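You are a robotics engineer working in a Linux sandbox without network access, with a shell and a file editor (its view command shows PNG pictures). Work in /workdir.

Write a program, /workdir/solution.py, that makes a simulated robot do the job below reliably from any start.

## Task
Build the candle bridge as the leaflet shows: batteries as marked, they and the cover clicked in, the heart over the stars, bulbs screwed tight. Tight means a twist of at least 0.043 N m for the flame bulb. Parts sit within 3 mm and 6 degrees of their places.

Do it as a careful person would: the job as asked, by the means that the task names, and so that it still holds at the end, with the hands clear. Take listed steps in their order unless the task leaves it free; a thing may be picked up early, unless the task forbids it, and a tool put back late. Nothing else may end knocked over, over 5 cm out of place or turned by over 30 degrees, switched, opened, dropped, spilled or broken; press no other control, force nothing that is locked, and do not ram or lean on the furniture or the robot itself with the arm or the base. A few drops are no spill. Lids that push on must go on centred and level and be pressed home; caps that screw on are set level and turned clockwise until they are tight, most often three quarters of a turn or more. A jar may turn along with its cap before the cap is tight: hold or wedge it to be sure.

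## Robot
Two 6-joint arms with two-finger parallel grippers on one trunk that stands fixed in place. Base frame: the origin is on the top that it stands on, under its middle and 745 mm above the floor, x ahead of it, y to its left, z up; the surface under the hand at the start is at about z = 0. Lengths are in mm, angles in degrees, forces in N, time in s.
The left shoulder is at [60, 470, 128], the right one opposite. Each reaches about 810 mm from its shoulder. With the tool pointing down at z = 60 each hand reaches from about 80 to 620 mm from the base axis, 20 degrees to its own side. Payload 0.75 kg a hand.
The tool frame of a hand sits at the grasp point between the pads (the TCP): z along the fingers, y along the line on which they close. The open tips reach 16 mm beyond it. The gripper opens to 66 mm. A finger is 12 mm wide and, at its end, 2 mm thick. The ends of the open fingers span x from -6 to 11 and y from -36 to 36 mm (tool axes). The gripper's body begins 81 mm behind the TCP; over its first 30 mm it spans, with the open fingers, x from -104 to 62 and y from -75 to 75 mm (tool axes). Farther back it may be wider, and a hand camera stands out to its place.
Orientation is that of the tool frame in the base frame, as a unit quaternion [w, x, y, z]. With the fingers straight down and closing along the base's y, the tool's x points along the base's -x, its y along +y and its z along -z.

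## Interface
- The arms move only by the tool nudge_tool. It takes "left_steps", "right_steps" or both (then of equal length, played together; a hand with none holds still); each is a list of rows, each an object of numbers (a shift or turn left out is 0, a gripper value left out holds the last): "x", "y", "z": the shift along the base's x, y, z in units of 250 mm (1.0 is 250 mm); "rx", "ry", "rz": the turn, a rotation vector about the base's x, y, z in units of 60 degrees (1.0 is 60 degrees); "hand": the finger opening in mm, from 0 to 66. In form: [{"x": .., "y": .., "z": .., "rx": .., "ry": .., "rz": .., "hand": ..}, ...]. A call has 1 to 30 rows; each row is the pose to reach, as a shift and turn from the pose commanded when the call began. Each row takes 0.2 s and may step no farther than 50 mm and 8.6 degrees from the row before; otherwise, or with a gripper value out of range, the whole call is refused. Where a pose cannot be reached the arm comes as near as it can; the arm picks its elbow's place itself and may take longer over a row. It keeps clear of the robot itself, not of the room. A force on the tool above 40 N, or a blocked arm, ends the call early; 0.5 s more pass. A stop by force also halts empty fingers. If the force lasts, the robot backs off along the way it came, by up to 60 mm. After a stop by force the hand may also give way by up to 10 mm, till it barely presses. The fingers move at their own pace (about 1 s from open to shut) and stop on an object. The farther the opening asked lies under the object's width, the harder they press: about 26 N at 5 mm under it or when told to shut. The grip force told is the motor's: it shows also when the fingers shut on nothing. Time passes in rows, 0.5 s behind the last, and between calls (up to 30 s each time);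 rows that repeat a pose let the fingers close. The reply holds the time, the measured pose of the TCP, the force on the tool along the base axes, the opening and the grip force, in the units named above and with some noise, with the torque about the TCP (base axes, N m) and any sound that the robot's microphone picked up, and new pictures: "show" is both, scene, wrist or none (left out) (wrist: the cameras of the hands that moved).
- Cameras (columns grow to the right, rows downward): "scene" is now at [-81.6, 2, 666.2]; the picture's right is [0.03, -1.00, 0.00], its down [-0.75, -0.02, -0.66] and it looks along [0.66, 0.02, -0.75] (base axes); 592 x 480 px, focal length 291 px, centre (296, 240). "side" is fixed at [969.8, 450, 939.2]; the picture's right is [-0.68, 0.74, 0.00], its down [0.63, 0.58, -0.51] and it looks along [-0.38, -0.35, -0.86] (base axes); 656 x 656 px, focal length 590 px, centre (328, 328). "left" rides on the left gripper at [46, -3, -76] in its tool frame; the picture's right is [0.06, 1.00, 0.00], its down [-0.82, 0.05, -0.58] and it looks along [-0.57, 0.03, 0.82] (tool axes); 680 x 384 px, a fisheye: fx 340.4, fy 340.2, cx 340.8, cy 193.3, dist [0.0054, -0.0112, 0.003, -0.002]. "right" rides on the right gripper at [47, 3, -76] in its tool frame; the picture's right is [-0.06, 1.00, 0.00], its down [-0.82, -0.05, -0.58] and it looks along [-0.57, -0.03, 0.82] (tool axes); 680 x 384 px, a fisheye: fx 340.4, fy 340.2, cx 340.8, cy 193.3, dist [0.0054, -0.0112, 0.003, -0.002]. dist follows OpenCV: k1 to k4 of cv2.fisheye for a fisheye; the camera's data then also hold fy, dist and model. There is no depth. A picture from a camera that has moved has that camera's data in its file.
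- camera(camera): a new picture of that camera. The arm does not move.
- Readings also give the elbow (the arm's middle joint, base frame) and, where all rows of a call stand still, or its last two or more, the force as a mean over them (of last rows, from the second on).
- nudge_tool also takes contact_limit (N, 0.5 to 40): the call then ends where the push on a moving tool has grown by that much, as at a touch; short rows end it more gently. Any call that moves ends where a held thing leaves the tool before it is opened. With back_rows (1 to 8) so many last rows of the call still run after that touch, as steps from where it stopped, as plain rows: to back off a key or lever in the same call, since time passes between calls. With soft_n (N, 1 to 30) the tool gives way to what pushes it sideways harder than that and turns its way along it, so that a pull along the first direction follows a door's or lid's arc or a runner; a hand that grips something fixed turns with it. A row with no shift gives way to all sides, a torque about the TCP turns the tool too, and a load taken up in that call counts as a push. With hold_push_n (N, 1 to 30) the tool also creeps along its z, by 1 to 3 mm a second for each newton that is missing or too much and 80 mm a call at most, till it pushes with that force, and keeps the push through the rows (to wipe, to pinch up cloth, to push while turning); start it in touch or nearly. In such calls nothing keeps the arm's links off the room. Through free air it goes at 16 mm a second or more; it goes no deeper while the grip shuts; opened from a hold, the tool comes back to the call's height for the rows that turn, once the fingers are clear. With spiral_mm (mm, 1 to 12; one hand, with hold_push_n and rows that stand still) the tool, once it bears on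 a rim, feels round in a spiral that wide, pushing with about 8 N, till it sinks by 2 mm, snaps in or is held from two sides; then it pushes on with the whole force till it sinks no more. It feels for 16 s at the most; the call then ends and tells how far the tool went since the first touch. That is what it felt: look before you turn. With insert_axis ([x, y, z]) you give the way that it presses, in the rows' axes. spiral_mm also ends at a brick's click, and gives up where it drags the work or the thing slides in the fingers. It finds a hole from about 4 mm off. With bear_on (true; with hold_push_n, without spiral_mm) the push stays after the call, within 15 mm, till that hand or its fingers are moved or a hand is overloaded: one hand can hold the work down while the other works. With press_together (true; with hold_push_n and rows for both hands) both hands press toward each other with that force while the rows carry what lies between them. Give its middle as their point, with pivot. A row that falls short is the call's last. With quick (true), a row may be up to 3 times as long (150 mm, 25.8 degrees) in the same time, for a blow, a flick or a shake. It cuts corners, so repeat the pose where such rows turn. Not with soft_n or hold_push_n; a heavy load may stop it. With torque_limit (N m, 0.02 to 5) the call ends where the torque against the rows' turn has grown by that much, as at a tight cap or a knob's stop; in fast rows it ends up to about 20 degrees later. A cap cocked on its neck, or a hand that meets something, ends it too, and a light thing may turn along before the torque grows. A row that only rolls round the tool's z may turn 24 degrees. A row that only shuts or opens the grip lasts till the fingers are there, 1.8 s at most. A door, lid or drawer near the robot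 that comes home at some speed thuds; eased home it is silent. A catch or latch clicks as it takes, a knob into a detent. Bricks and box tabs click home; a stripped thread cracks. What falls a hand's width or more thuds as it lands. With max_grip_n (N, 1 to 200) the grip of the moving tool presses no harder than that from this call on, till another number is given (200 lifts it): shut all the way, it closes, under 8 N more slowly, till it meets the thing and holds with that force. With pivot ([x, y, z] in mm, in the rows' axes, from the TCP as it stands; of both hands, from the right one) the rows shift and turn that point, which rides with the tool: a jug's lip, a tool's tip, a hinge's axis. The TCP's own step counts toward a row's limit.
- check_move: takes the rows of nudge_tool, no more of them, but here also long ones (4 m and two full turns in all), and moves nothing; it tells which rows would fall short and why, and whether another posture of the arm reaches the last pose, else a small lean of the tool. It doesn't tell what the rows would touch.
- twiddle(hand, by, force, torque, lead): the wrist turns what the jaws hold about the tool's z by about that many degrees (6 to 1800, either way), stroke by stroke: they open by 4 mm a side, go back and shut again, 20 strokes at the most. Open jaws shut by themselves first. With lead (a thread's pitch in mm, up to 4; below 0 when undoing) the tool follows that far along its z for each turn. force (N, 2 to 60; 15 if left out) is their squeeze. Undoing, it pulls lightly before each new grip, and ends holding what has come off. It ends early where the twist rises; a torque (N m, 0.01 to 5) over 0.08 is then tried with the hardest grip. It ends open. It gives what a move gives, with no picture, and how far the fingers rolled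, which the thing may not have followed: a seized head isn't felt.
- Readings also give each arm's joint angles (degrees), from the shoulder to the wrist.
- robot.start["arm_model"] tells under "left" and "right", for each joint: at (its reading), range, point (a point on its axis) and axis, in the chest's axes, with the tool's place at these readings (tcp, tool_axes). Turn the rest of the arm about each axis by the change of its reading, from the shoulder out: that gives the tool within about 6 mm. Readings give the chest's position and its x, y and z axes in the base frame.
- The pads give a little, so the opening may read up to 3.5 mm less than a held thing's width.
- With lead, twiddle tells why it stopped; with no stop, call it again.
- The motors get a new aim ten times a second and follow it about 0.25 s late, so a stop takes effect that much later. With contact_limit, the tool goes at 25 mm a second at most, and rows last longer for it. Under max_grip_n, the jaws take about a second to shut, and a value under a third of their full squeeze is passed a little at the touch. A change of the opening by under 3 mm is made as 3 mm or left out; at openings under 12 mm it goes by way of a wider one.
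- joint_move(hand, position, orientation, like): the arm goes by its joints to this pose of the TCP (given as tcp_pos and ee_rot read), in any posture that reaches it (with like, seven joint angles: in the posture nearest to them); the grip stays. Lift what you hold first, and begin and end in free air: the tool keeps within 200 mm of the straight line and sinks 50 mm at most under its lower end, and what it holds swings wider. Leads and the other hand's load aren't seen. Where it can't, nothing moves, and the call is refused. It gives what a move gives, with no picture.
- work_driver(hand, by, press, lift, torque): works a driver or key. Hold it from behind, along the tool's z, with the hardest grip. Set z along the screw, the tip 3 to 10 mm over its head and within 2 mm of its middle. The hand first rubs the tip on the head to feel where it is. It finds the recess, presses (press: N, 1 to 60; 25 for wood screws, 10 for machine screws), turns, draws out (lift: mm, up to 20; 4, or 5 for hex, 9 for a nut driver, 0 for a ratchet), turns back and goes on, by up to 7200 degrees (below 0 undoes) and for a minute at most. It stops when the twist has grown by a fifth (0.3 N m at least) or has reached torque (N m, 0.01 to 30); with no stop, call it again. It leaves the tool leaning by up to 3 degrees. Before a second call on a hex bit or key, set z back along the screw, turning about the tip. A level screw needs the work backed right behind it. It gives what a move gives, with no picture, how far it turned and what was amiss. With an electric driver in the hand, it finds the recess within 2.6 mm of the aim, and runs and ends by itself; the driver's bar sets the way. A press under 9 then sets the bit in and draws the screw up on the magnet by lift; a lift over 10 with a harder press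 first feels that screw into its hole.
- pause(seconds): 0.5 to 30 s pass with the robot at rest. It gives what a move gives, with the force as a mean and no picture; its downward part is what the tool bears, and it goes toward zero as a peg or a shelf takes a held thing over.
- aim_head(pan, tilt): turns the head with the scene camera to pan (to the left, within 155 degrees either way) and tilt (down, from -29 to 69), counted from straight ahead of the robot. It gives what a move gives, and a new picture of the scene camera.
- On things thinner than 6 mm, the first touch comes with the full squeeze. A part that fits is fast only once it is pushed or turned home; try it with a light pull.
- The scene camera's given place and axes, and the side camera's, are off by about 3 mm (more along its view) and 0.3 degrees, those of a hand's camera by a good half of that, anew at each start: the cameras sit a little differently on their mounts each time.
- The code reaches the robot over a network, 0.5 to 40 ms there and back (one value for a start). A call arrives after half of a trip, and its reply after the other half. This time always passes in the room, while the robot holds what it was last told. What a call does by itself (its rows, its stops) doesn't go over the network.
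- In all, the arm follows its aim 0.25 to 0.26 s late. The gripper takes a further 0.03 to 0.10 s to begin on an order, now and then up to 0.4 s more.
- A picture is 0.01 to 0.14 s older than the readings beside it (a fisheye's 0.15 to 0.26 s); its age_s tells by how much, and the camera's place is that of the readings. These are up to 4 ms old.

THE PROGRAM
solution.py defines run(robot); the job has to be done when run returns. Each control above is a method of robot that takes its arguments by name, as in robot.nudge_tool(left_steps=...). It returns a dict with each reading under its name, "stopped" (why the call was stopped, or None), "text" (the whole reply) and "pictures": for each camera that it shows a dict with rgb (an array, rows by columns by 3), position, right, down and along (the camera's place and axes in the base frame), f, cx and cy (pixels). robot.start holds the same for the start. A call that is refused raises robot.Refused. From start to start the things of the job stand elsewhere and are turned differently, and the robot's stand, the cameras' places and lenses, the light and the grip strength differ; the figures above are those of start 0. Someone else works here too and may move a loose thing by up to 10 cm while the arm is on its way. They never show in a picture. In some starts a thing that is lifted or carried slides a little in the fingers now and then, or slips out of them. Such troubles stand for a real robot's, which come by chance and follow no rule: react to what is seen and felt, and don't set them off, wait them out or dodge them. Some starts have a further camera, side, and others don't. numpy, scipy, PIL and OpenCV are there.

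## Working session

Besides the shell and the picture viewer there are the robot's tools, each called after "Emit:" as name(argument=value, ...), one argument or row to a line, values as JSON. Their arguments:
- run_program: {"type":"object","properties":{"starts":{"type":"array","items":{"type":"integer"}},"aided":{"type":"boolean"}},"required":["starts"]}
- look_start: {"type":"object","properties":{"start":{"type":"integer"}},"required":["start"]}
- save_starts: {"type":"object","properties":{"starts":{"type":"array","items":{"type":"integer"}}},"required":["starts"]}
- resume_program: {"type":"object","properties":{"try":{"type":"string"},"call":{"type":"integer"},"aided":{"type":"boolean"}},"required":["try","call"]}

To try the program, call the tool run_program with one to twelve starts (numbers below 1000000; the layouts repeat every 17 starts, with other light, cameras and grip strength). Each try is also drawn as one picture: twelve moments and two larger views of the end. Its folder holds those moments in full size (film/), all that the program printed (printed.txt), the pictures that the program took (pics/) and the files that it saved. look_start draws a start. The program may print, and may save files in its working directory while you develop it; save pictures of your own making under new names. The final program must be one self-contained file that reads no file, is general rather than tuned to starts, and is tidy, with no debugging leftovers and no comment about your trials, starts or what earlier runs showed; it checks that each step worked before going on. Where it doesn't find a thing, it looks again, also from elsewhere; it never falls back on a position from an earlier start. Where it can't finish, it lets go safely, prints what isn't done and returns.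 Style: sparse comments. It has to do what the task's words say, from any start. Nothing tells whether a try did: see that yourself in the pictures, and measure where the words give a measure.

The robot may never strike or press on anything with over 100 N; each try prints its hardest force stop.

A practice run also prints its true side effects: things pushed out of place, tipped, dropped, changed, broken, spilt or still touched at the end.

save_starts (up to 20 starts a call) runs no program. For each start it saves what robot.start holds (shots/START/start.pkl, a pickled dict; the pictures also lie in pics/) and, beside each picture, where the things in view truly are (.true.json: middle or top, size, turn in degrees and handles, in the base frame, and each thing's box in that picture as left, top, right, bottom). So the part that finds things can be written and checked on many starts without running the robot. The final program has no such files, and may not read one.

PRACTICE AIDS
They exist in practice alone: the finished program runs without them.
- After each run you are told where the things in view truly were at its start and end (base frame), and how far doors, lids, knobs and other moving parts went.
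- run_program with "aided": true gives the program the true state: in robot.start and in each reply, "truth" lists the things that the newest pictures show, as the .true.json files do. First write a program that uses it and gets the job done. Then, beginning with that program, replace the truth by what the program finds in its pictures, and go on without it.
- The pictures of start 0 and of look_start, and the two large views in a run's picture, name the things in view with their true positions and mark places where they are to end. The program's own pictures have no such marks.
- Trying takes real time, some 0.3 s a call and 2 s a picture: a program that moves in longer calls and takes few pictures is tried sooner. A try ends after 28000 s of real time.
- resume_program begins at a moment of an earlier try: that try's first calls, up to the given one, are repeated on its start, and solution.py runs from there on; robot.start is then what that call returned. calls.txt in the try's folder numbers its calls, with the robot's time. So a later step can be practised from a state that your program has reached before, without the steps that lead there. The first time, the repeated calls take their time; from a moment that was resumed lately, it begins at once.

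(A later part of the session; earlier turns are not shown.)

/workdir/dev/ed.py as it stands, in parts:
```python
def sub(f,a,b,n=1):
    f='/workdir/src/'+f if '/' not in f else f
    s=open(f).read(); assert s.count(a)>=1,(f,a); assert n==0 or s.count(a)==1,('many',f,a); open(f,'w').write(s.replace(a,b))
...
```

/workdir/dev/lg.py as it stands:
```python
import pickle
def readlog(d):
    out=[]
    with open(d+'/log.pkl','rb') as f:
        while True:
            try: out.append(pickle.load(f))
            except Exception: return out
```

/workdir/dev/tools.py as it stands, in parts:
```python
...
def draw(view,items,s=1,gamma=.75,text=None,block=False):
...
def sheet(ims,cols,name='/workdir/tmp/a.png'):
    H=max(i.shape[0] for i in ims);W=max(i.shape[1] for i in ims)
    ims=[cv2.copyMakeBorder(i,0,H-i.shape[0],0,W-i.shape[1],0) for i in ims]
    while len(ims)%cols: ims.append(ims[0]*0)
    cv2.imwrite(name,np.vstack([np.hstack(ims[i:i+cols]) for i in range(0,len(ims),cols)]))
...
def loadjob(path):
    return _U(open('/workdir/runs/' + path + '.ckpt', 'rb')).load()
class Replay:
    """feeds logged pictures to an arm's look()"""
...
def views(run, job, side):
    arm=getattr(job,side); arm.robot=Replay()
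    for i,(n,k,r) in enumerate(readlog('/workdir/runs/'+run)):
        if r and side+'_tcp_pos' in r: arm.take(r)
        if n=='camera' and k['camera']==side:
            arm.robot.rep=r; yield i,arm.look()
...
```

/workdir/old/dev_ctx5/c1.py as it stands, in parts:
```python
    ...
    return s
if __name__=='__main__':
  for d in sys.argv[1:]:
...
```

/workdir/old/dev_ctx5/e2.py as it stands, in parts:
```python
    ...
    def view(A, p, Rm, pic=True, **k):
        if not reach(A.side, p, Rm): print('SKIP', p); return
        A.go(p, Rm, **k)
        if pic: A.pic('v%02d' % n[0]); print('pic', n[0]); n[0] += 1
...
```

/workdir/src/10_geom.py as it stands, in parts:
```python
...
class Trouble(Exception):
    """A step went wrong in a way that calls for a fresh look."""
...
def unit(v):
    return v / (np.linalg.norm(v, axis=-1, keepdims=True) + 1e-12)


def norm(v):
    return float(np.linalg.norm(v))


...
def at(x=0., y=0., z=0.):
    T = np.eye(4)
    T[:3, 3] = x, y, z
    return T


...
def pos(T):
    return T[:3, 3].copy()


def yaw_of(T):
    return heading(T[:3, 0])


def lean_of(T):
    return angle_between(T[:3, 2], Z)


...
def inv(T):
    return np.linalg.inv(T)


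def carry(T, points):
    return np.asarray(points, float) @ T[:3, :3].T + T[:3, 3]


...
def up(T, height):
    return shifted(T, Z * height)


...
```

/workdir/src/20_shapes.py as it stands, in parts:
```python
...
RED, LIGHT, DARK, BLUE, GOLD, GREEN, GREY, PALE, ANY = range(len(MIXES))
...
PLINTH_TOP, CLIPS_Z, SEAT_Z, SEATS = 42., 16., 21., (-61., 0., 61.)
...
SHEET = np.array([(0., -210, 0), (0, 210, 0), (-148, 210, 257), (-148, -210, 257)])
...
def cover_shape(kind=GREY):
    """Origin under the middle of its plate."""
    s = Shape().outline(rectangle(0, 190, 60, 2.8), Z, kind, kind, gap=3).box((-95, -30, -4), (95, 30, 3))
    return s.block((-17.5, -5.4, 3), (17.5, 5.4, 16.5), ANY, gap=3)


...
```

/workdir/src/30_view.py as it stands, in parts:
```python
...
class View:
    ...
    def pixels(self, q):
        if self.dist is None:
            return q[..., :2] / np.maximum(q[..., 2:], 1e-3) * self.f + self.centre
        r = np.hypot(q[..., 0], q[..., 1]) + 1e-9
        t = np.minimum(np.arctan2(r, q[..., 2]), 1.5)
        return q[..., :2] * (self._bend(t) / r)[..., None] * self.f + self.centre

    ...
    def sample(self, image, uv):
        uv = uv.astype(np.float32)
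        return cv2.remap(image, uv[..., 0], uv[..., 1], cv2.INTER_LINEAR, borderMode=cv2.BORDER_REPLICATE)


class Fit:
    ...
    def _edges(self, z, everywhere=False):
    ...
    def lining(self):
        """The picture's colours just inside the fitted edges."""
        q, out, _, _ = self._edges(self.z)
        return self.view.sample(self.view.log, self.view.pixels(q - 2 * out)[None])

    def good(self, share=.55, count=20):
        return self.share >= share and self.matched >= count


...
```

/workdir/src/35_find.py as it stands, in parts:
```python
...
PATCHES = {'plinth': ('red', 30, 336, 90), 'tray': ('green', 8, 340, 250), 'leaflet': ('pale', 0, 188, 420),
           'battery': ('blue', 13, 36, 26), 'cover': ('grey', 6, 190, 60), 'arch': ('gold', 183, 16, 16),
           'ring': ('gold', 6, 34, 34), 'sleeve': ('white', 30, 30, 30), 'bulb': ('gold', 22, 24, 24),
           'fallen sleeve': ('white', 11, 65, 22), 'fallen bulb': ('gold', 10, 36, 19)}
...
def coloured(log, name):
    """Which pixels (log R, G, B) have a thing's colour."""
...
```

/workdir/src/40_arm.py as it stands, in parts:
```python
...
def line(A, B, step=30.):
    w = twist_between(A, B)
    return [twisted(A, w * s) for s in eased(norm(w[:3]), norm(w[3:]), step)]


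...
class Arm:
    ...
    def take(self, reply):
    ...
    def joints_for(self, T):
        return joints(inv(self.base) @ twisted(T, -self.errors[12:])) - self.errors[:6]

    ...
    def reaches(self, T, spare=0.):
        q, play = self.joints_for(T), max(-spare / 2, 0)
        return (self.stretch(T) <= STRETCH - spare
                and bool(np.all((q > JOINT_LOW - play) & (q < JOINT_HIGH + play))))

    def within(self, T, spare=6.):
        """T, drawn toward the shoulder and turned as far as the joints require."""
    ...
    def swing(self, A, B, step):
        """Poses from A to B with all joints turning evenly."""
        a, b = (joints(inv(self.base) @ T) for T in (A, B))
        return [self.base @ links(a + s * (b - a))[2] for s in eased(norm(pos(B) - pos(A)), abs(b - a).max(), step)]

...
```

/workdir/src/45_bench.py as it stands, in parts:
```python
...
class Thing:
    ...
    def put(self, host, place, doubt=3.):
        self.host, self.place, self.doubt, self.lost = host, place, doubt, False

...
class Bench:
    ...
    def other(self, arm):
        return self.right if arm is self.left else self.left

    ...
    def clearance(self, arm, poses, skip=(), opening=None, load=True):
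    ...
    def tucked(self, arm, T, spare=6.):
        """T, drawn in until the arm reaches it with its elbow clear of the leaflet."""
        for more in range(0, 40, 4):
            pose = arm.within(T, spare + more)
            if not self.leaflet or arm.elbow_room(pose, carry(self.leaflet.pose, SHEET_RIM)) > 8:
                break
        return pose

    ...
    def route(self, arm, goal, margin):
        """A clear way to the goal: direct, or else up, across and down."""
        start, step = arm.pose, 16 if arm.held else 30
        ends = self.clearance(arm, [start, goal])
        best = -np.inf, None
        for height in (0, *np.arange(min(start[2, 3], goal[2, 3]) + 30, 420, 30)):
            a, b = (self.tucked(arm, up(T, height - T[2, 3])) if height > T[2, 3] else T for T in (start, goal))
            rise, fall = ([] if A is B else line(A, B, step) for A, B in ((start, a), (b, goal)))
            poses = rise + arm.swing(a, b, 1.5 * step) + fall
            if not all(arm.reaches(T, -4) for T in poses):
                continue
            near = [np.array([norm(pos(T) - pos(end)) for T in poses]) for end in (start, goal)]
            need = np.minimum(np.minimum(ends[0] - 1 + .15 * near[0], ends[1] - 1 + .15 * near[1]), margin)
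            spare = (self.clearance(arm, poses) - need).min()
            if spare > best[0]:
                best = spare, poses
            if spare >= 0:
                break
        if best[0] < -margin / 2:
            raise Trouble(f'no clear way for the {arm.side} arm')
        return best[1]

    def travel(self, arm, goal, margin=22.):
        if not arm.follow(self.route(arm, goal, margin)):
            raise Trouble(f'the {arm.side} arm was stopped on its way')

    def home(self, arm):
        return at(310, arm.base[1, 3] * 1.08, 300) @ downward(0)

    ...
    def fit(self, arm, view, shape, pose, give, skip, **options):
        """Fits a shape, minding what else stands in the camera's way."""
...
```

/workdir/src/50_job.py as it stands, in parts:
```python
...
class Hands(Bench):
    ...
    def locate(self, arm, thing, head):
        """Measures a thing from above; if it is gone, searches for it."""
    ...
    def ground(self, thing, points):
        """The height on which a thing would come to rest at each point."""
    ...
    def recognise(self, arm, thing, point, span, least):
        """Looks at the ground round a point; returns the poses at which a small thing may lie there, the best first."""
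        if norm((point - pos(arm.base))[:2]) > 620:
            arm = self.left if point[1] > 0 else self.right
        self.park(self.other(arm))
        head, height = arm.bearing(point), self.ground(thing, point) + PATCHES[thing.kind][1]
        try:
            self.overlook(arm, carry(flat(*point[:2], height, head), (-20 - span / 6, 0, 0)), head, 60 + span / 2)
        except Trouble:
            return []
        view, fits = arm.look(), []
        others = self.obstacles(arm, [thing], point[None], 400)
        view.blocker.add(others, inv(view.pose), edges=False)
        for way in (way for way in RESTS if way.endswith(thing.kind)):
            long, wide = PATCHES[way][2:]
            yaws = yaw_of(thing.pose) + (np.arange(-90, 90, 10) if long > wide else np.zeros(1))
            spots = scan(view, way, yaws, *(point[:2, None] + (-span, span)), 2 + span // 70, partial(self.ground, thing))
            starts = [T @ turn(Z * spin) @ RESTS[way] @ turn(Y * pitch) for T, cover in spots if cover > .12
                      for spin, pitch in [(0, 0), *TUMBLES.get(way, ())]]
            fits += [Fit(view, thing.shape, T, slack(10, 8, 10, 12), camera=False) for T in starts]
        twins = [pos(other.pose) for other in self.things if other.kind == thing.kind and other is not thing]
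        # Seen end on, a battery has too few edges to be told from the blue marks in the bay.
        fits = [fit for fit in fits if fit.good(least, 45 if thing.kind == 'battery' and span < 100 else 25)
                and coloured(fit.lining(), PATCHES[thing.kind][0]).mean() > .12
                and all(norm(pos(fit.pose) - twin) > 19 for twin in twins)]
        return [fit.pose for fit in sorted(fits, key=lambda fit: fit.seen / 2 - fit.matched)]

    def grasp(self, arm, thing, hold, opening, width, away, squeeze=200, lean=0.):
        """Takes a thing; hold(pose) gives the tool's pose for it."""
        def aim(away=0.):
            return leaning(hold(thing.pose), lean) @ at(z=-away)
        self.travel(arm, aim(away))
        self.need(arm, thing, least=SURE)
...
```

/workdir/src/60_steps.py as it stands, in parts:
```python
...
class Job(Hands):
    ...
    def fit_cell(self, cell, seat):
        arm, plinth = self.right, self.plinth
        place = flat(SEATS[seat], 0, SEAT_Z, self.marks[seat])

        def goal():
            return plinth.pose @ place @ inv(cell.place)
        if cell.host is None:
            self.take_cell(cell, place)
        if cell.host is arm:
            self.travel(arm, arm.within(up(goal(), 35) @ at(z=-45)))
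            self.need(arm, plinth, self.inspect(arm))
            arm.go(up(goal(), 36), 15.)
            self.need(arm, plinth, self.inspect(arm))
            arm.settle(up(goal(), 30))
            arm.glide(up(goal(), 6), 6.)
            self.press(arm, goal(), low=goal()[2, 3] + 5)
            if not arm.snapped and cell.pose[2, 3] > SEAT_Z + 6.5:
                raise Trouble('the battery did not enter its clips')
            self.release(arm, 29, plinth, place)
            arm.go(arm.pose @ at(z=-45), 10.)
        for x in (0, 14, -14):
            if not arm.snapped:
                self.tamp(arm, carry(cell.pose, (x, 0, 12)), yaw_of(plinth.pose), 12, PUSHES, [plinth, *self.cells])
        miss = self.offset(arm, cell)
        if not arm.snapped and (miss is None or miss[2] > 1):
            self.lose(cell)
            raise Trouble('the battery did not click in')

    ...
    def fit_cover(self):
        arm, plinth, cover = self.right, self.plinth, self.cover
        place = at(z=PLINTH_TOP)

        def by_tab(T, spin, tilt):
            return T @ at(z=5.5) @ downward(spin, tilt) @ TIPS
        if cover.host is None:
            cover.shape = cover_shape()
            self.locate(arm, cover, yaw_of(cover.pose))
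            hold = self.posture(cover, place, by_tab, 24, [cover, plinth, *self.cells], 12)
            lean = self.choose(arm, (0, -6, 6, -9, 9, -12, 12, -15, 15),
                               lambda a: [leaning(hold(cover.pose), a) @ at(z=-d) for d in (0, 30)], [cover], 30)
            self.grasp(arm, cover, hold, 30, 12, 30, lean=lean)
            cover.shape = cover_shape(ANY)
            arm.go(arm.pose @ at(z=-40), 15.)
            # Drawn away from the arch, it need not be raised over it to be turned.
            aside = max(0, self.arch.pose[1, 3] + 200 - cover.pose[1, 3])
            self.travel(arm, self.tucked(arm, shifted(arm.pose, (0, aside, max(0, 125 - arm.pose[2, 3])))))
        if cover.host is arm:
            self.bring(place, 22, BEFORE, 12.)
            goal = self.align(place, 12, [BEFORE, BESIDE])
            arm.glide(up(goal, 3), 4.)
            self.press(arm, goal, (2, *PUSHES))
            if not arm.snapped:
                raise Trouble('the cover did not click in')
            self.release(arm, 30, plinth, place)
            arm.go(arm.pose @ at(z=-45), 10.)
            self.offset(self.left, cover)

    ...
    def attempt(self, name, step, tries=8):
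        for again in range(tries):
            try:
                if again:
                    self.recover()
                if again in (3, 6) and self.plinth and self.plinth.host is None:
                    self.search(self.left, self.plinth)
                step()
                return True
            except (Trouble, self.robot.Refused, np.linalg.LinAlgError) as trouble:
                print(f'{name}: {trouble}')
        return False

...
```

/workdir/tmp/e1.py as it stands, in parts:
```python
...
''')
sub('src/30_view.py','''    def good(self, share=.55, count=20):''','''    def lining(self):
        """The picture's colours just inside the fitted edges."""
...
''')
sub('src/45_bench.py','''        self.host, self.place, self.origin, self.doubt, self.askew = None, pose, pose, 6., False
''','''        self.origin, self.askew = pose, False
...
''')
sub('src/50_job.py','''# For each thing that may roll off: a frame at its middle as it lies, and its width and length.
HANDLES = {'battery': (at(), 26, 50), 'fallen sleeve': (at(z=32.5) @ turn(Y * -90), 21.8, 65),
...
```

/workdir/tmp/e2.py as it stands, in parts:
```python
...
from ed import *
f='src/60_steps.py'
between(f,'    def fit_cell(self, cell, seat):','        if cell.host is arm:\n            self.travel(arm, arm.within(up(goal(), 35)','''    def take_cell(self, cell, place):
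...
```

View /workdir/tmp/a.png

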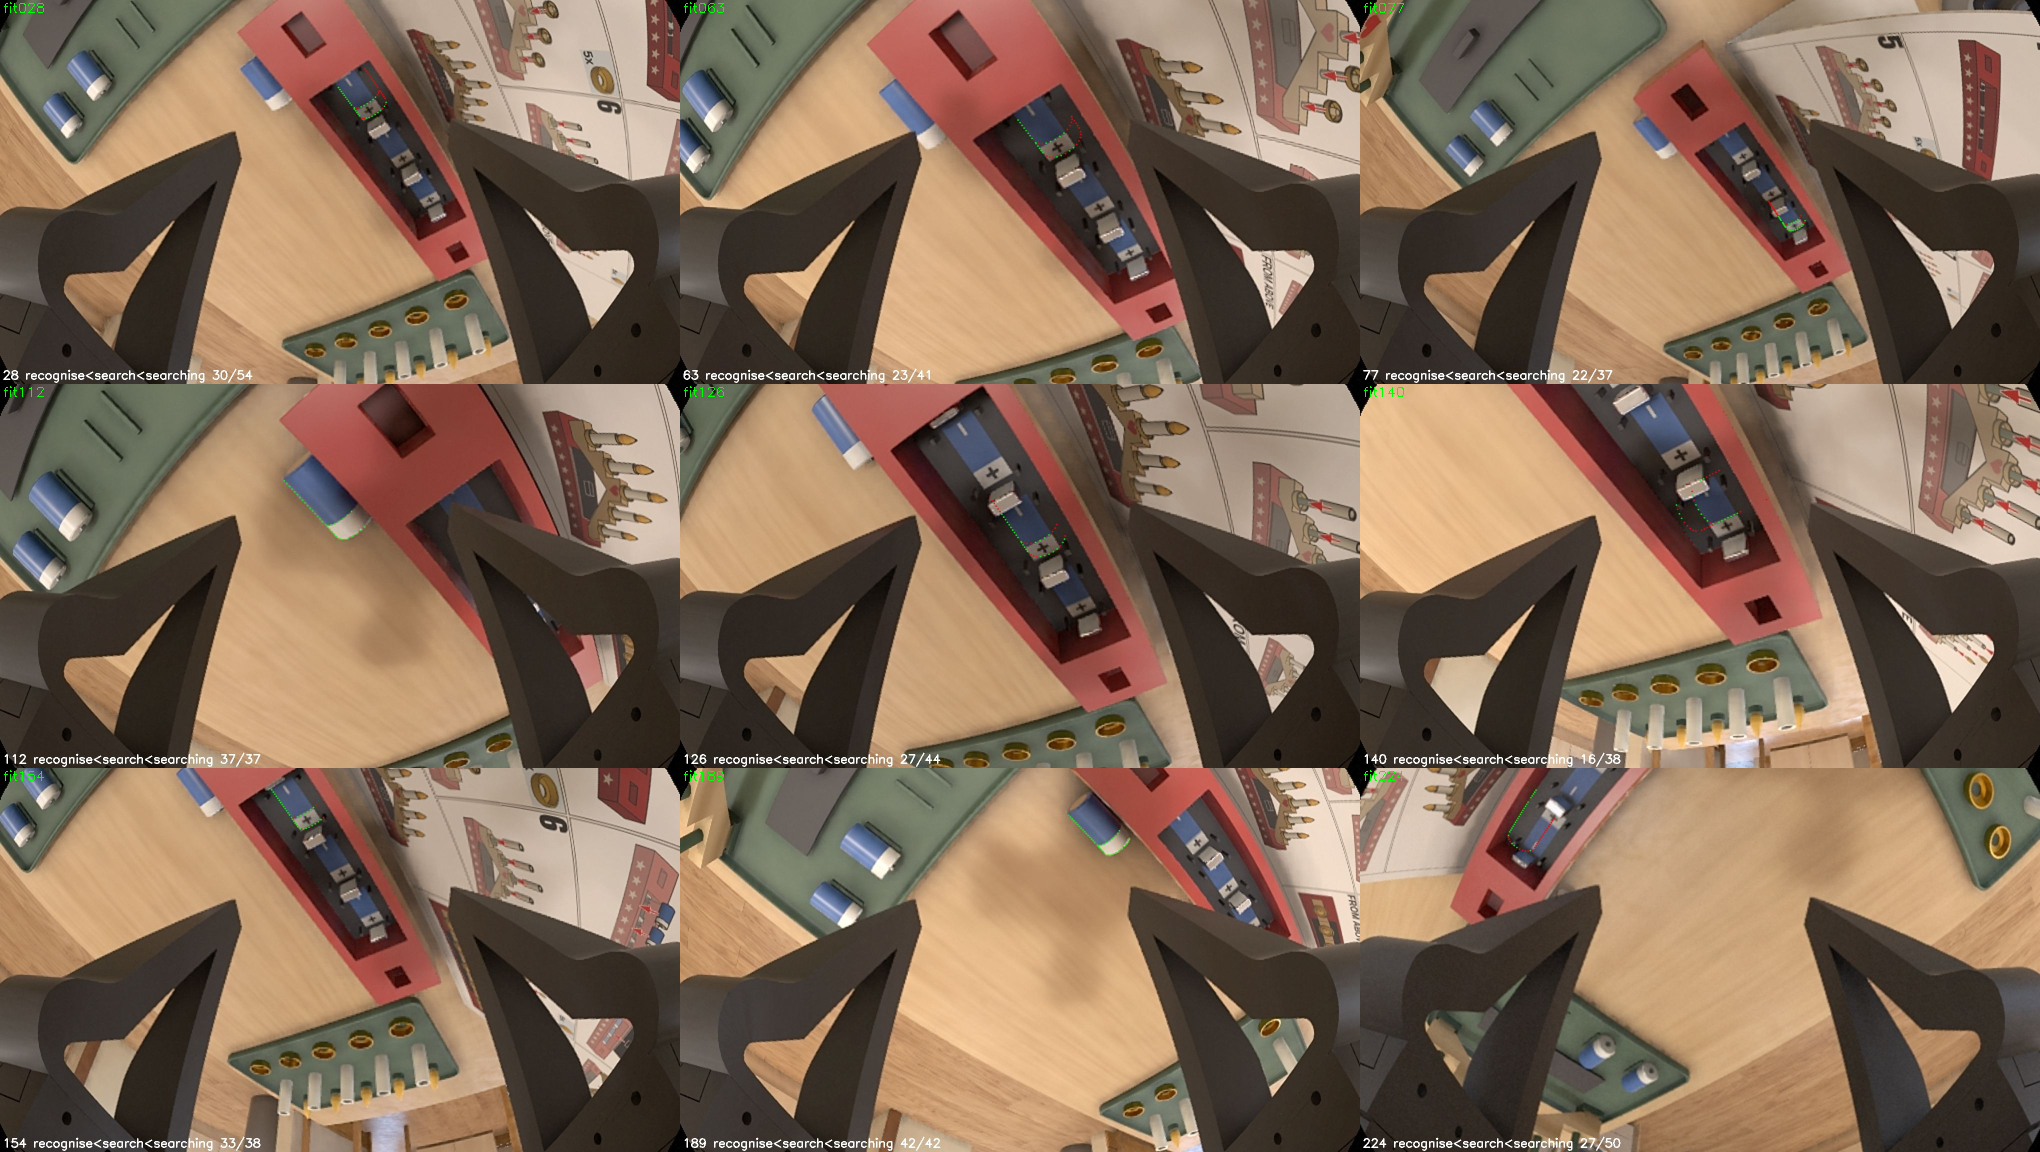

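```bash
cd /workdir; sed -n '/^709 FOUND/,/^790 /p' runs/033_start12/notes.txt | grep -v "recognise" | cut -c1-170 | head -120
```

```text
709 FOUND bulb [335.2 481.8   4.7] x [ 1. -0.  0.] z [-0. -0.  1.]
709 choose overlook<locate [0 0 0]
710 travel<overlook<locate miss [0.2 0.6 1.4] l [325.7 482.2 143.1] F [-6.6 -0.6 -3.5] tq -0.06 open 65.5   
711    fit 510 fit<sight<need 56/56 sc 0.12 moved [ 0.3 -0.4 -1.3 -1.   0.5 -0. ] cam [-0.  0.  0.  0.  0.  0.]
711 choose easiest<take_part [-70   0]
711 choose take_part<dress 0
712 travel<grasp<take_part miss [ 0.4 -1.1  2.2] l [335.8 480.8  72.6] F [1.2 0.1 4.1] tq 0.03 open 65.5   
713    fit 511 fit<sight<need 72/72 sc 0.17 moved [-0.1  0.1  0.2  0.3  0.1  0. ] cam [ 0. -0. -0. -0. -0. -0.]
714 fingers 34 l [334.8 480.8  70.7] F [0.5 0.2 2.8] tq 0.00 open 33.1   
714 settle True [-0.6 -0.8  0.1 -0.5 -0.2  0.1] l [334.8 480.8  70.7] F [0.5 0.2 2.8] tq 0.00 open 33.1   
715 glide<go<grasp miss [ 0.5 -1.1  2.2] l [335.9 480.5  41.8] F [1.7 0.1 4.6] tq 0.06 open 33.1   
717 settle True [ 0.3  0.3 -0.1  0.   0.2 -0.3] l [335.7 481.9  35.5] F [-7.2 -0.1 -0.8] tq -0.02 open 33.1   
718 fingers 0 l [336.1 481.9  35.7] F [-3.6 -0.1  0.3] tq 0.02 open 18.1   
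719 glide<go<take_part miss [0.1 0.1 2.5] l [336.2 481.9  68.2] F [ 0.8 -0.1 -6.9] tq -0.03 open 18.1 held [335.7 482.   36.1]  
720    fit 512 inspect<thread_part<dress 52/54 sc 0.31 moved [ 0.4  0.1 -0.3  0.1  0.2  0. ]
720 choose thread_part<dress -70
720 choose peer<thread_part [312.2 183.6 228.8]
721 travel<thread_part<dress miss [-1.7 -0.3  2.6] l [310.5 183.3 231.4] F [-6.   7.7 -5.7] tq -0.02 open 18.1 held [310.6 183.3 199. ]  
722    fit 513 inspect<thread_part<dress 52/54 sc 0.26 moved [ 0.1 -0.3 -0.3 -0.1 -0.1 -0. ]
722    fit 514 fit<sight<thread_part 160/329 sc 0.39 moved [0.9 0.1 0.  0.  0.  0.2] cam [-0.2  0.1 -1.  -0.1 -0.1 -0. ]
722 choose peer<thread_part [315.4 176.3 199.1]
723 travel<thread_part<dress miss [-1.  -0.   1.6] l [314.4 176.3 200.7] F [ 0.9 -0.5  4.5] tq 0.03 open 18.1 held [314.5 176.1 168.1]  
724    fit 515 inspect<thread_part<dress 53/54 sc 0.31 moved [-0.  -0.1  0.  -0.3  0.1 -0. ]
724    fit 516 fit<sight<need 150/332 sc 0.41 moved [-0.  -0.2 -0.  -0.   0.  -0. ] cam [-0.   0.   0.1 -0.  -0.   0. ]
724    fit 517 fit<find_post<thread_part 0/24 sc inf moved [ 0.  0.  0. -0.  0. -0.]
725 glide<go<thread_part miss [0.7 1.2 2.7] l [313.3 184.9 187.8] F [ 7.2 -7.8  4.4] tq 0.06 open 18.1 held [313.6 184.8 155.1]  
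735 settle False [ 0.1  0.2  1.  -0.1 -0.  -0.1] l [312.7 183.8 185.1] F [-1.3  2.2  1.2] tq -0.01 open 18.1 held [312.7 183.8 152.4]  
736 glide<thread_part<dress miss [2.5 1.  4.3] l [315.1 184.7 176.4] F [ 3.7 -1.3 12.1] tq -0.02 open 17.8 held [315.6 184.5 143.7]  
737 glide<go<thread_part miss [ 0.6 -0.5  1.7] l [313.2 183.1 188.8] F [-3.9  4.9 -5.1] tq 0.01 open 17.8 held [313.3 183.1 156.1]  
737 choose peer<thread_part [315.4 176.1 199.1]
738 travel<thread_part<dress miss [-0.2 -1.2  1.6] l [315.2 174.9 200.7] F [-6.1  7.6 -4.3] tq -0.04 open 17.8 held [315.4 174.8 168.1]  
739    fit 518 inspect<thread_part<dress 16/52 sc 0.62 moved [ 0.5 -1.1  1.7  1.4  0.5  0. ]
739    fit 519 inspect<thread_part<dress 47/47 sc 0.30 moved [-3.7  9.3  4.2 22.   8.8  0.1]
739    fit 520 fit<sight<need 143/311 sc 0.40 moved [ 0.1 -0.   0.   0.   0.  -0. ] cam [-0.1  0.  -0.2 -0.  -0.1  0. ]
739    fit 521 fit<find_post<thread_part 0/24 sc inf moved [ 0.  0.  0. -0. -0. -0.]
740 glide<go<thread_part miss [0.  0.7 3.8] l [312.  186.4 186.2] F [ 5.9 -5.3  5.2] tq -0.00 open 17.8 held [313.1 184.3 156.3]  
750 settle False [ 0.3  0.4  0.2  0.1 -0.1 -0.3] l [312.3 186.1 181.6] F [ 0.   1.1 -0.4] tq -0.04 open 17.8 held [313.2 184.1 151.6]  
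751 glide<thread_part<dress miss [2.4 0.5 6.1] l [314.4 186.2 175.5] F [ 1.6  2.3 11.1] tq 0.03 open 17.8 held [315.7 183.9 145.5]  
752 glide<go<thread_part miss [-0.6 -0.7 -0.8] l [311.3 184.9 183.6] F [-0.3  0.8 -5.5] tq 0.04 open 17.8 held [312.1 182.9 153.7]  
752 choose peer<thread_part [312.  185.7 188.4]
753 travel<thread_part<dress miss [-0.2  0.8  0.3] l [311.7 186.4 188.7] F [ 0.7 -1.5 -6. ] tq -0.05 open 17.8 held [312.6 184.4 158.7]  
754    fit 522 inspect<thread_part<dress 35/49 sc 0.37 moved [-0.7  1.5  1.5  1.7  0.4  0. ]
754    fit 523 fit<sight<need 120/231 sc 0.40 moved [-0.2 -3.3  0.   0.  -0.  -0.1] cam [-0.   0.6 -0.1  0.   0.   0. ]
754    fit 524 fit<find_post<thread_part 1/24 sc 0.09 moved [-0.2 -0.2  0.   0.  -0.  -0. ]
755 glide<go<thread_part miss [0.2 1.1 1.2] l [313.8 182.7 182.1] F [ 0.2 -0.6  4.5] tq -0.07 open 17.8 held [314.3 181.5 153.6]  
765 settle False [-0.4 -0.   0.6 -0.  -0.1 -0. ] l [313.2 181.7 180.6] F [-0.6  1.8 -0. ] tq 0.03 open 17.8 held [313.6 180.4 152.1]  
766 HEARD thud
766 glide<thread_part<dress miss [2.4 1.2 3.6] l [315.9 182.9 171.5] F [1.  0.8 7. ] tq 0.02 open 17.8 held [316.5 181.4 143.1]  thud
767 glide<go<thread_part miss [-0.7  0.7  1.8] l [312.9 182.4 184.7] F [ 1.3 -0.9 -6.4] tq 0.04 open 17.8 held [313.4 181.  156.3]  
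767 choose peer<thread_part [312.6 181.7 186.9]
768 travel<thread_part<dress miss [-0.5  0.8 -0.5] l [312.1 182.4 186.4] F [-0.   0.8 -6. ] tq 0.09 open 17.8 held [312.4 181.2 158. ]  
769    fit 525 inspect<thread_part<dress 38/50 sc 0.50 moved [-0.5  1.4  1.2  2.2  0.9 -0. ]
769    fit 526 fit<sight<need 159/229 sc 0.43 moved [-0.2  2.5  0.  -0.  -0.  -0. ] cam [ 0.1 -0.5  0.   0.   0.1  0. ]
769    fit 527 fit<find_post<thread_part 21/24 sc 0.60 moved [ 0.1  0.1  0.  -0.  -0.   0. ]
770 glide<go<thread_part miss [-0.4  0.4  0.9] l [311.1 184.3 180.6] F [ 6.2 -6.4  2.4] tq -0.04 open 17.8 held [311.5 183.3 153.4]  
780 settle False [ 0.   0.4  0.2  0.  -0.1 -0.1] l [311.6 184.3 178.9] F [ 0.9 -1.6 -1.8] tq 0.08 open 17.8 held [311.9 183.4 151.7]  
781 glide<thread_part<dress miss [ 0.4 -0.3  4.6] l [311.9 183.6 171.2] F [0.2 0.4 7.5] tq -0.05 open 17.8 held [312.6 182.5 144.1]  
782 glide<go<thread_part miss [0.2 0.4 1.3] l [311.7 184.3 183. ] F [ 0.7 -1.3 -6.4] tq 0.06 open 17.8 held [312.1 183.4 155.8]  
782 choose peer<thread_part [312.5 183.8 185.7]
783 travel<thread_part<dress miss [-0.   0.6  0.6] l [312.5 184.4 186.3] F [-1.7  1.7 -5.7] tq 0.03 open 17.8 held [312.9 183.6 159.1]  
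784    fit 528 inspect<thread_part<dress 42/49 sc 0.50 moved [-0.5  0.9 -0.   1.2  0.8  0. ]
784    fit 529 fit<sight<need 153/224 sc 0.41 moved [ 0.1  0.   0.  -0.   0.   0. ] cam [ 0. -0. -0.  0. -0. -0.]
784    fit 530 fit<find_post<thread_part 24/24 sc 0.52 moved [-0.2  0.   0.  -0.  -0.   0. ]
785 glide<go<thread_part miss [0.4 0.4 0.5] l [312.8 184.9 180.2] F [ 6.6 -6.9  1.9] tq -0.09 open 17.8 held [312.9 184.4 153. ]  
786 settle True [ 0.1  0.3 -0.8 -0.1 -0.1  0.3] l [312.5 184.8 177.9] F [ 5.  -4.5  1.2] tq -0.07 open 17.8 held [312.7 184.1 150.7]  
787 glide<thread_part<dress miss [0.5 0.1 3.4] l [312.9 184.7 170. ] F [0.7 0.1 7.5] tq -0.06 open 17.8 held [313.3 183.9 142.9]  
787 choose thread_part<dress 7.0
788 glide<thread_part<dress miss [0.1 0.5 3. ] l [312.5 185.1 169.7] F [-2.8  3.4  1.2] tq 0.02 open 17.8 held [312.8 184.3 142.5]  
790 fingers 26.4 l [312.9 185.6 169.7] F [ 4.6 -3.6  0.3] tq 0.07 open 26.8   
```

```bash
cd /workdir; cat > tmp/t1.py <<'E'
import sys; sys.path.insert(0,'/workdir/dev')
from tools import *
job=loadjob('033_start12/sleeve_5'); a=job.left
print(pos(a.pose),a.q,pos(job.leaflet.pose),pos(job.plinth.pose),job.clearance(a,[a.pose]),job.clearance(a,[a.pose],[job.leaflet]))
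start,goal=a.pose,job.home(a)
for height in (0,*np.arange(min(start[2,3],goal[2,3])+30,420,30)):
    A,B=(job.tucked(a,up(T,height-T[2,3])) if height>T[2,3] else T for T in (start,goal))
    rise,fall=([] if P is Q else line(P,Q,30) for P,Q in ((start,A),(B,goal)))
    poses=rise+a.swing(A,B,45)+fall
    print(height,[int(a.reaches(T,-4)) for T in poses],job.clearance(a,poses).round(),a.joints_for(A))
E
python tmp/t1.py
```

```text
[194.86 283.79 109.14] [-25.49 -36.28 155.04 -47.25  46.08  94.18] [267.29  62.88   0.  ] [315.43  63.84  -0.42] [14.14] [50.95]
0 [1, 1, 1, 1, 1, 1, 1, 1, 1, 1, 1, 1, 1, 1, 1, 1, 1, 1, 1, 1, 1] [ 13.  12.  10.   5.   4.  13.  24.  39.  55.  72.  91. 108. 124. 137. 149. 159. 161. 160. 160. 160. 160.] [-25.49 -36.28 155.04 -47.25  46.08  94.18]
139.14205147833184 [1, 1, 1, 1, 1, 1, 1, 1, 1, 1, 1, 1, 1, 1, 1, 1, 1, 1, 1, 1, 1] [ 12.  11.   9.   8.   4.   5.  15.  28.  43.  60.  77.  96. 114. 130. 143. 155. 162. 160. 160. 160. 160.] [-25.49 -40.04 150.6  -42.68  51.84  86.76]
169.14205147833184 [1, 1, 1, 1, 1, 1, 1, 1, 1, 1, 1, 1, 1, 1, 1, 1, 1, 1, 1, 1, 1] [ 12.   7.   2.   3.   1.   7.  16.  28.  42.  57.  74.  92. 110. 127. 142. 153. 163. 160. 160. 160. 160.] [-25.49 -42.43 145.74 -39.61  57.27  81.05]
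199.14205147833184 [1, 1, 1, 1, 1, 1, 1, 1, 1, 1, 1, 1, 1, 1, 1, 1, 1, 1, 1, 1, 1, 1] [ 13.  10.   2.  -0.   3.   5.  10.  18.  28.  42.  55.  71.  90. 107. 125. 140. 153. 163. 161. 160. 160. 160.] [-25.49 -43.75 140.52 -37.49  62.35  76.42]
229.14205147833184 [1, 1, 1, 1, 1, 1, 1, 1, 1, 1, 1, 1, 1, 1, 1, 1, 1, 1, 1, 1, 1, 1, 1] [ 13.  11.   7.  -1.   6.  13.  16.  16.  21.  31.  40.  53.  70.  88. 105. 122. 139. 152. 162. 161. 160. 160. 160.] [-25.49 -44.22 134.99 -36.    67.13  72.5 ]
259.14205147833184 [1, 1, 1, 1, 1, 1, 1, 1, 1, 1, 1, 1, 1, 1, 1, 1, 1, 1, 1, 1, 1, 1, 1] [ 13.  11.   7.  -1.   7.  16.  24.  25.  27.  34.  42.  54.  70.  87. 103. 121. 138. 152. 162. 162. 160. 160. 160.] [-25.49 -44.   129.15 -34.96  71.67  69.04]
289.14205147833184 [1, 1, 1, 1, 1, 1, 1, 1, 1, 1, 1, 1, 1, 1, 1, 1, 1, 1, 1, 1, 1, 1, 1] [ 13.  11.   7.  -1.   8.  20.  29.  35.  37.  39.  46.  57.  71.  86. 103. 120. 137. 153. 163. 162. 160. 160. 160.] [-25.49 -43.2  123.01 -34.24  76.05  65.88]
319.14205147833184 [1, 1, 1, 1, 1, 1, 1, 1, 1, 1, 1, 1, 1, 1, 1, 1, 1, 1, 1, 1, 1, 1, 1, 1, 1, 1] [ 13.  12.   7.   2.   3.  16.  25.  35.  43.  49.  52.  55.  63.  75.  90. 106. 124. 142. 155. 163. 162. 161. 160. 160. 160. 160.] [-25.49 -41.9  116.53 -33.79  80.31  62.91]
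349.14205147833184 [1, 1, 1, 1, 1, 1, 1, 1, 1, 1, 1, 1, 1, 1, 1, 1, 1, 1, 1, 1, 1, 1, 1, 1, 1, 1, 1, 1] [ 13.  12.   7.   2.   3.  16.  25.  36.  48.  58.  68.  70.  72.  78.  90. 105. 122. 139. 148. 158. 163. 163. 162. 161. 161. 161. 160. 160.] [-25.49 -40.14 109.68 -33.56  84.53  60.04]
379.14205147833184 [1, 1, 1, 1, 1, 1, 1, 1, 1, 1, 1, 1, 1, 1, 1, 1, 1, 1, 1, 1, 1, 1, 1, 1, 1, 1, 1, 1, 1, 1] [ 13.  12.  10.   4.  -1.   9.  20.  32.  43.  55.  69.  77.  84.  88.  88.  95. 109. 126. 145. 159. 157. 161. 163. 163. 163. 163. 162. 161. 160. 160.] [-25.49 -37.94 102.38 -33.54  88.76  57.18]
409.14205147833184 [1, 1, 1, 1, 1, 1, 1, 1, 1, 1, 1, 1, 1, 1, 1, 1, 1, 1, 1, 1, 1, 1, 1, 1, 1, 1, 1, 1, 1, 1, 1, 1] [ 13.  12.  10.   4.  -0.   9.  20.  32.  44.  58.  74.  87.  96. 101. 103. 107. 116. 130. 146. 157. 164. 162. 164. 164. 165. 166. 165. 163. 162. 160. 160. 160.] [-25.49 -35.29  94.52 -33.74  93.07  54.26]
```

```bash
cd /workdir; cat dev/ed.py dev/go.sh dev/build.sh; cat > tmp/e.py <<'E'
import sys; sys.path.insert(0,'/workdir/dev')
from ed import *
sub('src/30_view.py','''        q, out, _, _ = self._edges(self.z)
        return self.view.sample(self.view.log, self.view.pixels(q - 2 * out)[None])
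''','''        q, out, _, _ = self._edges(self.z)
        return self.view.sample(self.view.log, self.view.pixels(q - 2 * out)[None]) if len(q) else np.zeros((1, 3))
''')
sub('src/50_job.py','''        twins = [pos(other.pose) for other in self.things if other.kind == thing.kind and other is not thing]
        # Seen end on, a battery has too few edges to be told from the blue marks in the bay.
        fits = [fit for fit in fits if fit.good(least, 45 if thing.kind == 'battery' and span < 100 else 25)
                and coloured(fit.lining(), PATCHES[thing.kind][0]).mean() > .12
                and all(norm(pos(fit.pose) - twin) > 19 for twin in twins)]
        return [fit.pose for fit in sorted(fits, key=lambda fit: fit.seen / 2 - fit.matched)]
''','''        twins = [pos(other.pose) for other in self.things if other.kind == thing.kind and other is not thing]

        def likely(fit):
            # The marks in the bay look like batteries, and the leaflet has pictures of all parts.
            place = pos(fit.pose)
            in_bay = span < 100 and self.ground(thing, place) == CLIPS_Z
            x, y, _ = carry(inv(self.leaflet.pose), place)
            return (fit.good(least, 45 if in_bay else 25) and (x > 0 or abs(y) > SHEET[1, 1])
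                    and coloured(fit.lining(), PATCHES[thing.kind][0]).mean() > .12
                    and all(norm(place - twin) > 19 for twin in twins))
        return [fit.pose for fit in sorted(filter(likely, fits), key=lambda fit: fit.seen / 2 - fit.matched)]
''')
sub('src/45_bench.py','''        best = -np.inf, None
''','''        best = -np.inf, -np.inf, None
''')
sub('src/45_bench.py','''            spare = (self.clearance(arm, poses) - need).min()
            if spare > best[0]:
                best = spare, poses
            if spare >= 0:
                break
        if best[0] < -margin / 2:
            raise Trouble(f'no clear way for the {arm.side} arm')
        return best[1]
''','''            gaps = self.clearance(arm, poses)
            if (gaps - need).min() > best[0]:
                best = (gaps - need).min(), gaps.min(), poses
            if best[0] >= 0:
                break
        spare, gap, poses = best
        if spare < -margin / 2 and gap < 3:
            raise Trouble(f'no clear way for the {arm.side} arm')
        return poses
''')
sub('src/60_steps.py','''            self.travel(arm, arm.within(up(goal(), 35) @ at(z=-45)))
''','''            self.travel(arm, arm.within(up(goal(), 35) @ at(z=-24)), 17.)
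''')
sub('src/60_steps.py','''            cover.shape = cover_shape()
            self.locate(arm, cover, yaw_of(cover.pose))
''','''            cover.shape = cover_shape(ANY if cover.lost or cover.askew else GREY)
            self.locate(arm, cover, yaw_of(cover.pose))
''')
sub('src/60_steps.py','''self.robot.Refused, np.linalg.LinAlgError) as''','''self.robot.Refused, ValueError, cv2.error) as''')
E
python tmp/e.py
```

```text
def sub(f,a,b,n=1):
    f='/workdir/src/'+f if '/' not in f else f
    s=open(f).read(); assert s.count(a)>=1,(f,a); assert n==0 or s.count(a)==1,('many',f,a); open(f,'w').write(s.replace(a,b))
def between(f,a,b,new):
    """replace from the start of a up to (not including) b"""
    f='/workdir/src/'+f if '/' not in f else f
    s=open(f).read(); i=s.index(a); j=s.index(b,i+1) if b else len(s); open(f,'w').write(s[:i]+new+s[j:])
#!/bin/bash
# go.sh "kwargs for drive"  -> builds a dev solution
cd /workdir; echo "def run(robot): drive(robot, $1)" > tmp/exp.py; dev/build.sh tmp/exp.py
#!/bin/bash
# build.sh            -> final solution;  build.sh exp.py -> library + logger + experiment
cd /workdir
out=solution.py; : > $out
for f in src/*.py; do cat $f >> $out; printf '\n\n' >> $out; done
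if [ -n "$1" ]; then cat dev/logger.py dev/devlib.py $1 >> $out; else python3 - <<'P'
s=open('/workdir/solution.py').read().rstrip('\n')+'\n'; open('/workdir/solution.py','w').write(s)
P
fi
python3 -m py_compile $out && echo built
```

```bash
cd /workdir; cat > dev/refind.py <<'E'
"""refind.py RUN CKPT side thing firstcall lastcall : runs recognise on the logged views"""
import sys; sys.path.insert(0,'/workdir/dev')
from tools import *
import re
np.set_printoptions(precision=1)
def refind(run,ck,pick,a,b,shape=None,span=None,show=None):
    job=loadjob(run+'/'+ck); thing=pick(job)
    if shape: thing.shape=shape
    job.park=lambda arm:None; job.overlook=lambda *x:None
    ims=[]
    for arm in job.arms: arm.robot=Replay()
    for i,(n,k,r) in enumerate(readlog('/workdir/runs/'+run)):
        if i+1<job._call: continue
        if i+1>b: break
        for arm in job.arms:
            if r and arm.side+'_tcp_pos' in r and (n!='camera'): arm.take(r)
        if n=='camera' and k['camera'] in('left','right') and i+1>=a:
            arm=getattr(job,k['camera']); arm.robot.rep=r
            if thing.host is not None: thing.put(None,thing.pose)
            T=arm.pose; d=T[:3,2]; p=pos(T)+d*(15-T[2,3])/d[2]; far=T[2,3]>185
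            sp=220 if far else 40
            p=p+unit(T[:3,0]*(-1,-1,0))*(20+sp/6); p[2]=0
            job.left,job.right=(arm,job.right) if arm.side=='left' else (job.left,arm)
            f=job.recognise(arm,thing,p,sp,.5 if far else .7)
            print(i+1,arm.side,'far ' if far else 'near',p[:2],[(pos(T),round(lean_of(T)),round(yaw_of(T))) for T in f[:3]])
            if show: ims.append(draw(arm.view,[(thing.shape,T) for T in f[:1]],text=str(i+1)))
    if show: sheet(ims[:show],3)
if __name__=='__main__':
    for run,a,b in (('3',252,260),('4',250,260),('8',274,283),('9',283,296),('9',327,339),('10',262,282),('12',287,296),('13',267,276)):
        for kind in (GREY,ANY):
            print('==',run,kind); refind('033_start'+run,'battery_3',lambda j:j.cover,a,b,cover_shape(kind))
E
python dev/refind.py 2>&1 | sed 's/array//g' | cut -c1-200
```

```text
== 3 6
259 right far  [ 464.  -160.9] [(([ 470.1, -191. ,   11.6]), 3, -170), (([ 418.8, -200.1,   10. ]), 3, -170)]
== 3 8
259 right far  [ 464.  -160.9] []
== 4 6
259 right far  [331.8  55.6] [(([325. , -60.2,  47.6]), 7, 89)]
== 4 8
259 right far  [331.8  55.6] [(([327.7,  52.4,  43.3]), 0, -94), (([319.4, -62.7,  60.2]), 9, 87), (([314.8, -11.2,  66.9]), 5, -95)]
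== 8 6
282 right far  [ 466.7 -154.6] [(([ 479.2, -202.4,   10.8]), 6, 171), (([ 446.3, -197.5,    8. ]), 6, 171), (([ 537.8, -211.1,   14.7]), 2, 172)]
== 8 8
282 right far  [ 466.7 -154.6] [(([ 479.2, -202.4,   10.6]), 6, 171), (([ 548.4, -167. ,   18. ]), 4, 180), (([ 426. , -159.6,   26.5]), 22, 174)]
== 9 6
283 right near [ 433.9 -248.8] []
288 right near [ 445.2 -251.9] []
292 right far  [ 465.1 -250.5] [(([ 511.8, -280.5,    2.8]), 0, 178), (([ 512. , -280.6,    2.1]), 1, 178), (([ 472.8, -279.6,   10.4]), 10, 178)]
295 right near [ 513.1 -279.9] []
== 9 8
283 right near [ 433.9 -248.8] []
288 right near [ 445.2 -251.9] []
292 right far  [ 465.1 -250.5] [(([ 511.7, -280.5,    3.2]), 0, 178), (([ 476. , -279.1,    3.3]), 2, 178), (([ 566.5, -282.7,    5.2]), 3, 178)]
295 right near [ 513.1 -279.9] []
== 9 6
338 right far  [ 436.5 -161.3] [(([ 444. , -221.1,    7.5]), 3, 172), (([ 492.1, -227.9,    8.6]), 1, 172), (([ 373. , -209.9,    2.1]), 12, 171)]
== 9 8
338 right far  [ 436.5 -161.3] [(([ 444.2, -221.4,    8.9]), 2, 172), (([ 492.6, -228. ,    8.5]), 0, 172)]
== 10 6
271 right far  [438.6 -92.4] [(([ 453.8, -135.5,   16.5]), 3, 173)]
273 right far  [442.1 -62.8] [(([ 455.6, -135. ,   14.5]), 3, 172)]
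275 right near [ 457.2 -132.9] []
277 right far  [ 442.9 -194.5] [(([ 455.6, -134.5,   14.5]), 1, 172)]
279 right far  [301.1 -61.6] [(([ 454.7, -136.6,   17.8]), 3, 173), (([ 504.8, -143. ,    2.5]), 18, 172)]
281 right near [ 495.7 -139.5] []
== 10 8
271 right far  [438.6 -92.4] [(([ 453. , -134. ,    9.8]), 10, 172), (([ 421.5, -129.6,   10.4]), 5, 172), (([ 497.9, -140.4,   10.5]), 4, 172)]
273 right far  [442.1 -62.8] [(([ 455.6, -134.9,   14.8]), 3, 172), (([ 417.3, -129.5,   14.2]), 2, 172), (([ 524. , -144.5,   13.9]), 2, 172)]
275 right near [ 457.2 -132.9] [(([ 453.3, -135.9,   19.5]), 1, 172), (([ 451.5, -134.7,   17.6]), 2, 171)]
277 right far  [ 442.9 -194.5] [(([ 453.6, -136. ,   18.2]), 1, 172), (([ 420.7, -126. ,    7.3]), 4, 172), (([ 506.2, -135.8,    3.4]), 6, 173)]
279 right far  [301.1 -61.6] [(([ 454.2, -136.6,   18.8]), 3, 173), (([ 521.3, -146.6,   11.3]), 17, 172)]
281 right near [ 495.7 -139.5] [(([ 455.2, -133.9,   16.4]), 1, 172)]
== 12 6
295 right far  [ 462.  -165.5] [(([ 488.8, -227. ,    6.2]), 2, -176), (([ 447.8, -229.7,    8.8]), 6, -176), (([ 546.3, -223. ,    8.8]), 2, -176)]
== 12 8
295 right far  [ 462.  -165.5] [(([ 488.8, -227. ,    6.5]), 2, -176), (([ 452.9, -229.4,    6.5]), 3, -176), (([ 549.8, -222.8,    9.6]), 3, -176)]
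== 13 6
275 right far  [ 466.2 -151.1] [(([ 488.8, -208.1,    8.5]), 1, 179), (([ 426.3, -206.9,    8.2]), 2, 179), (([ 544.9, -209. ,    9.8]), 1, 179)]
== 13 8
275 right far  [ 466.2 -151.1] [(([ 488.8, -208.2,    8.8]), 0, 179), (([ 448.2, -207.5,    9.8]), 2, 179), (([ 549.2, -209.2,    9. ]), 0, 179)]
```

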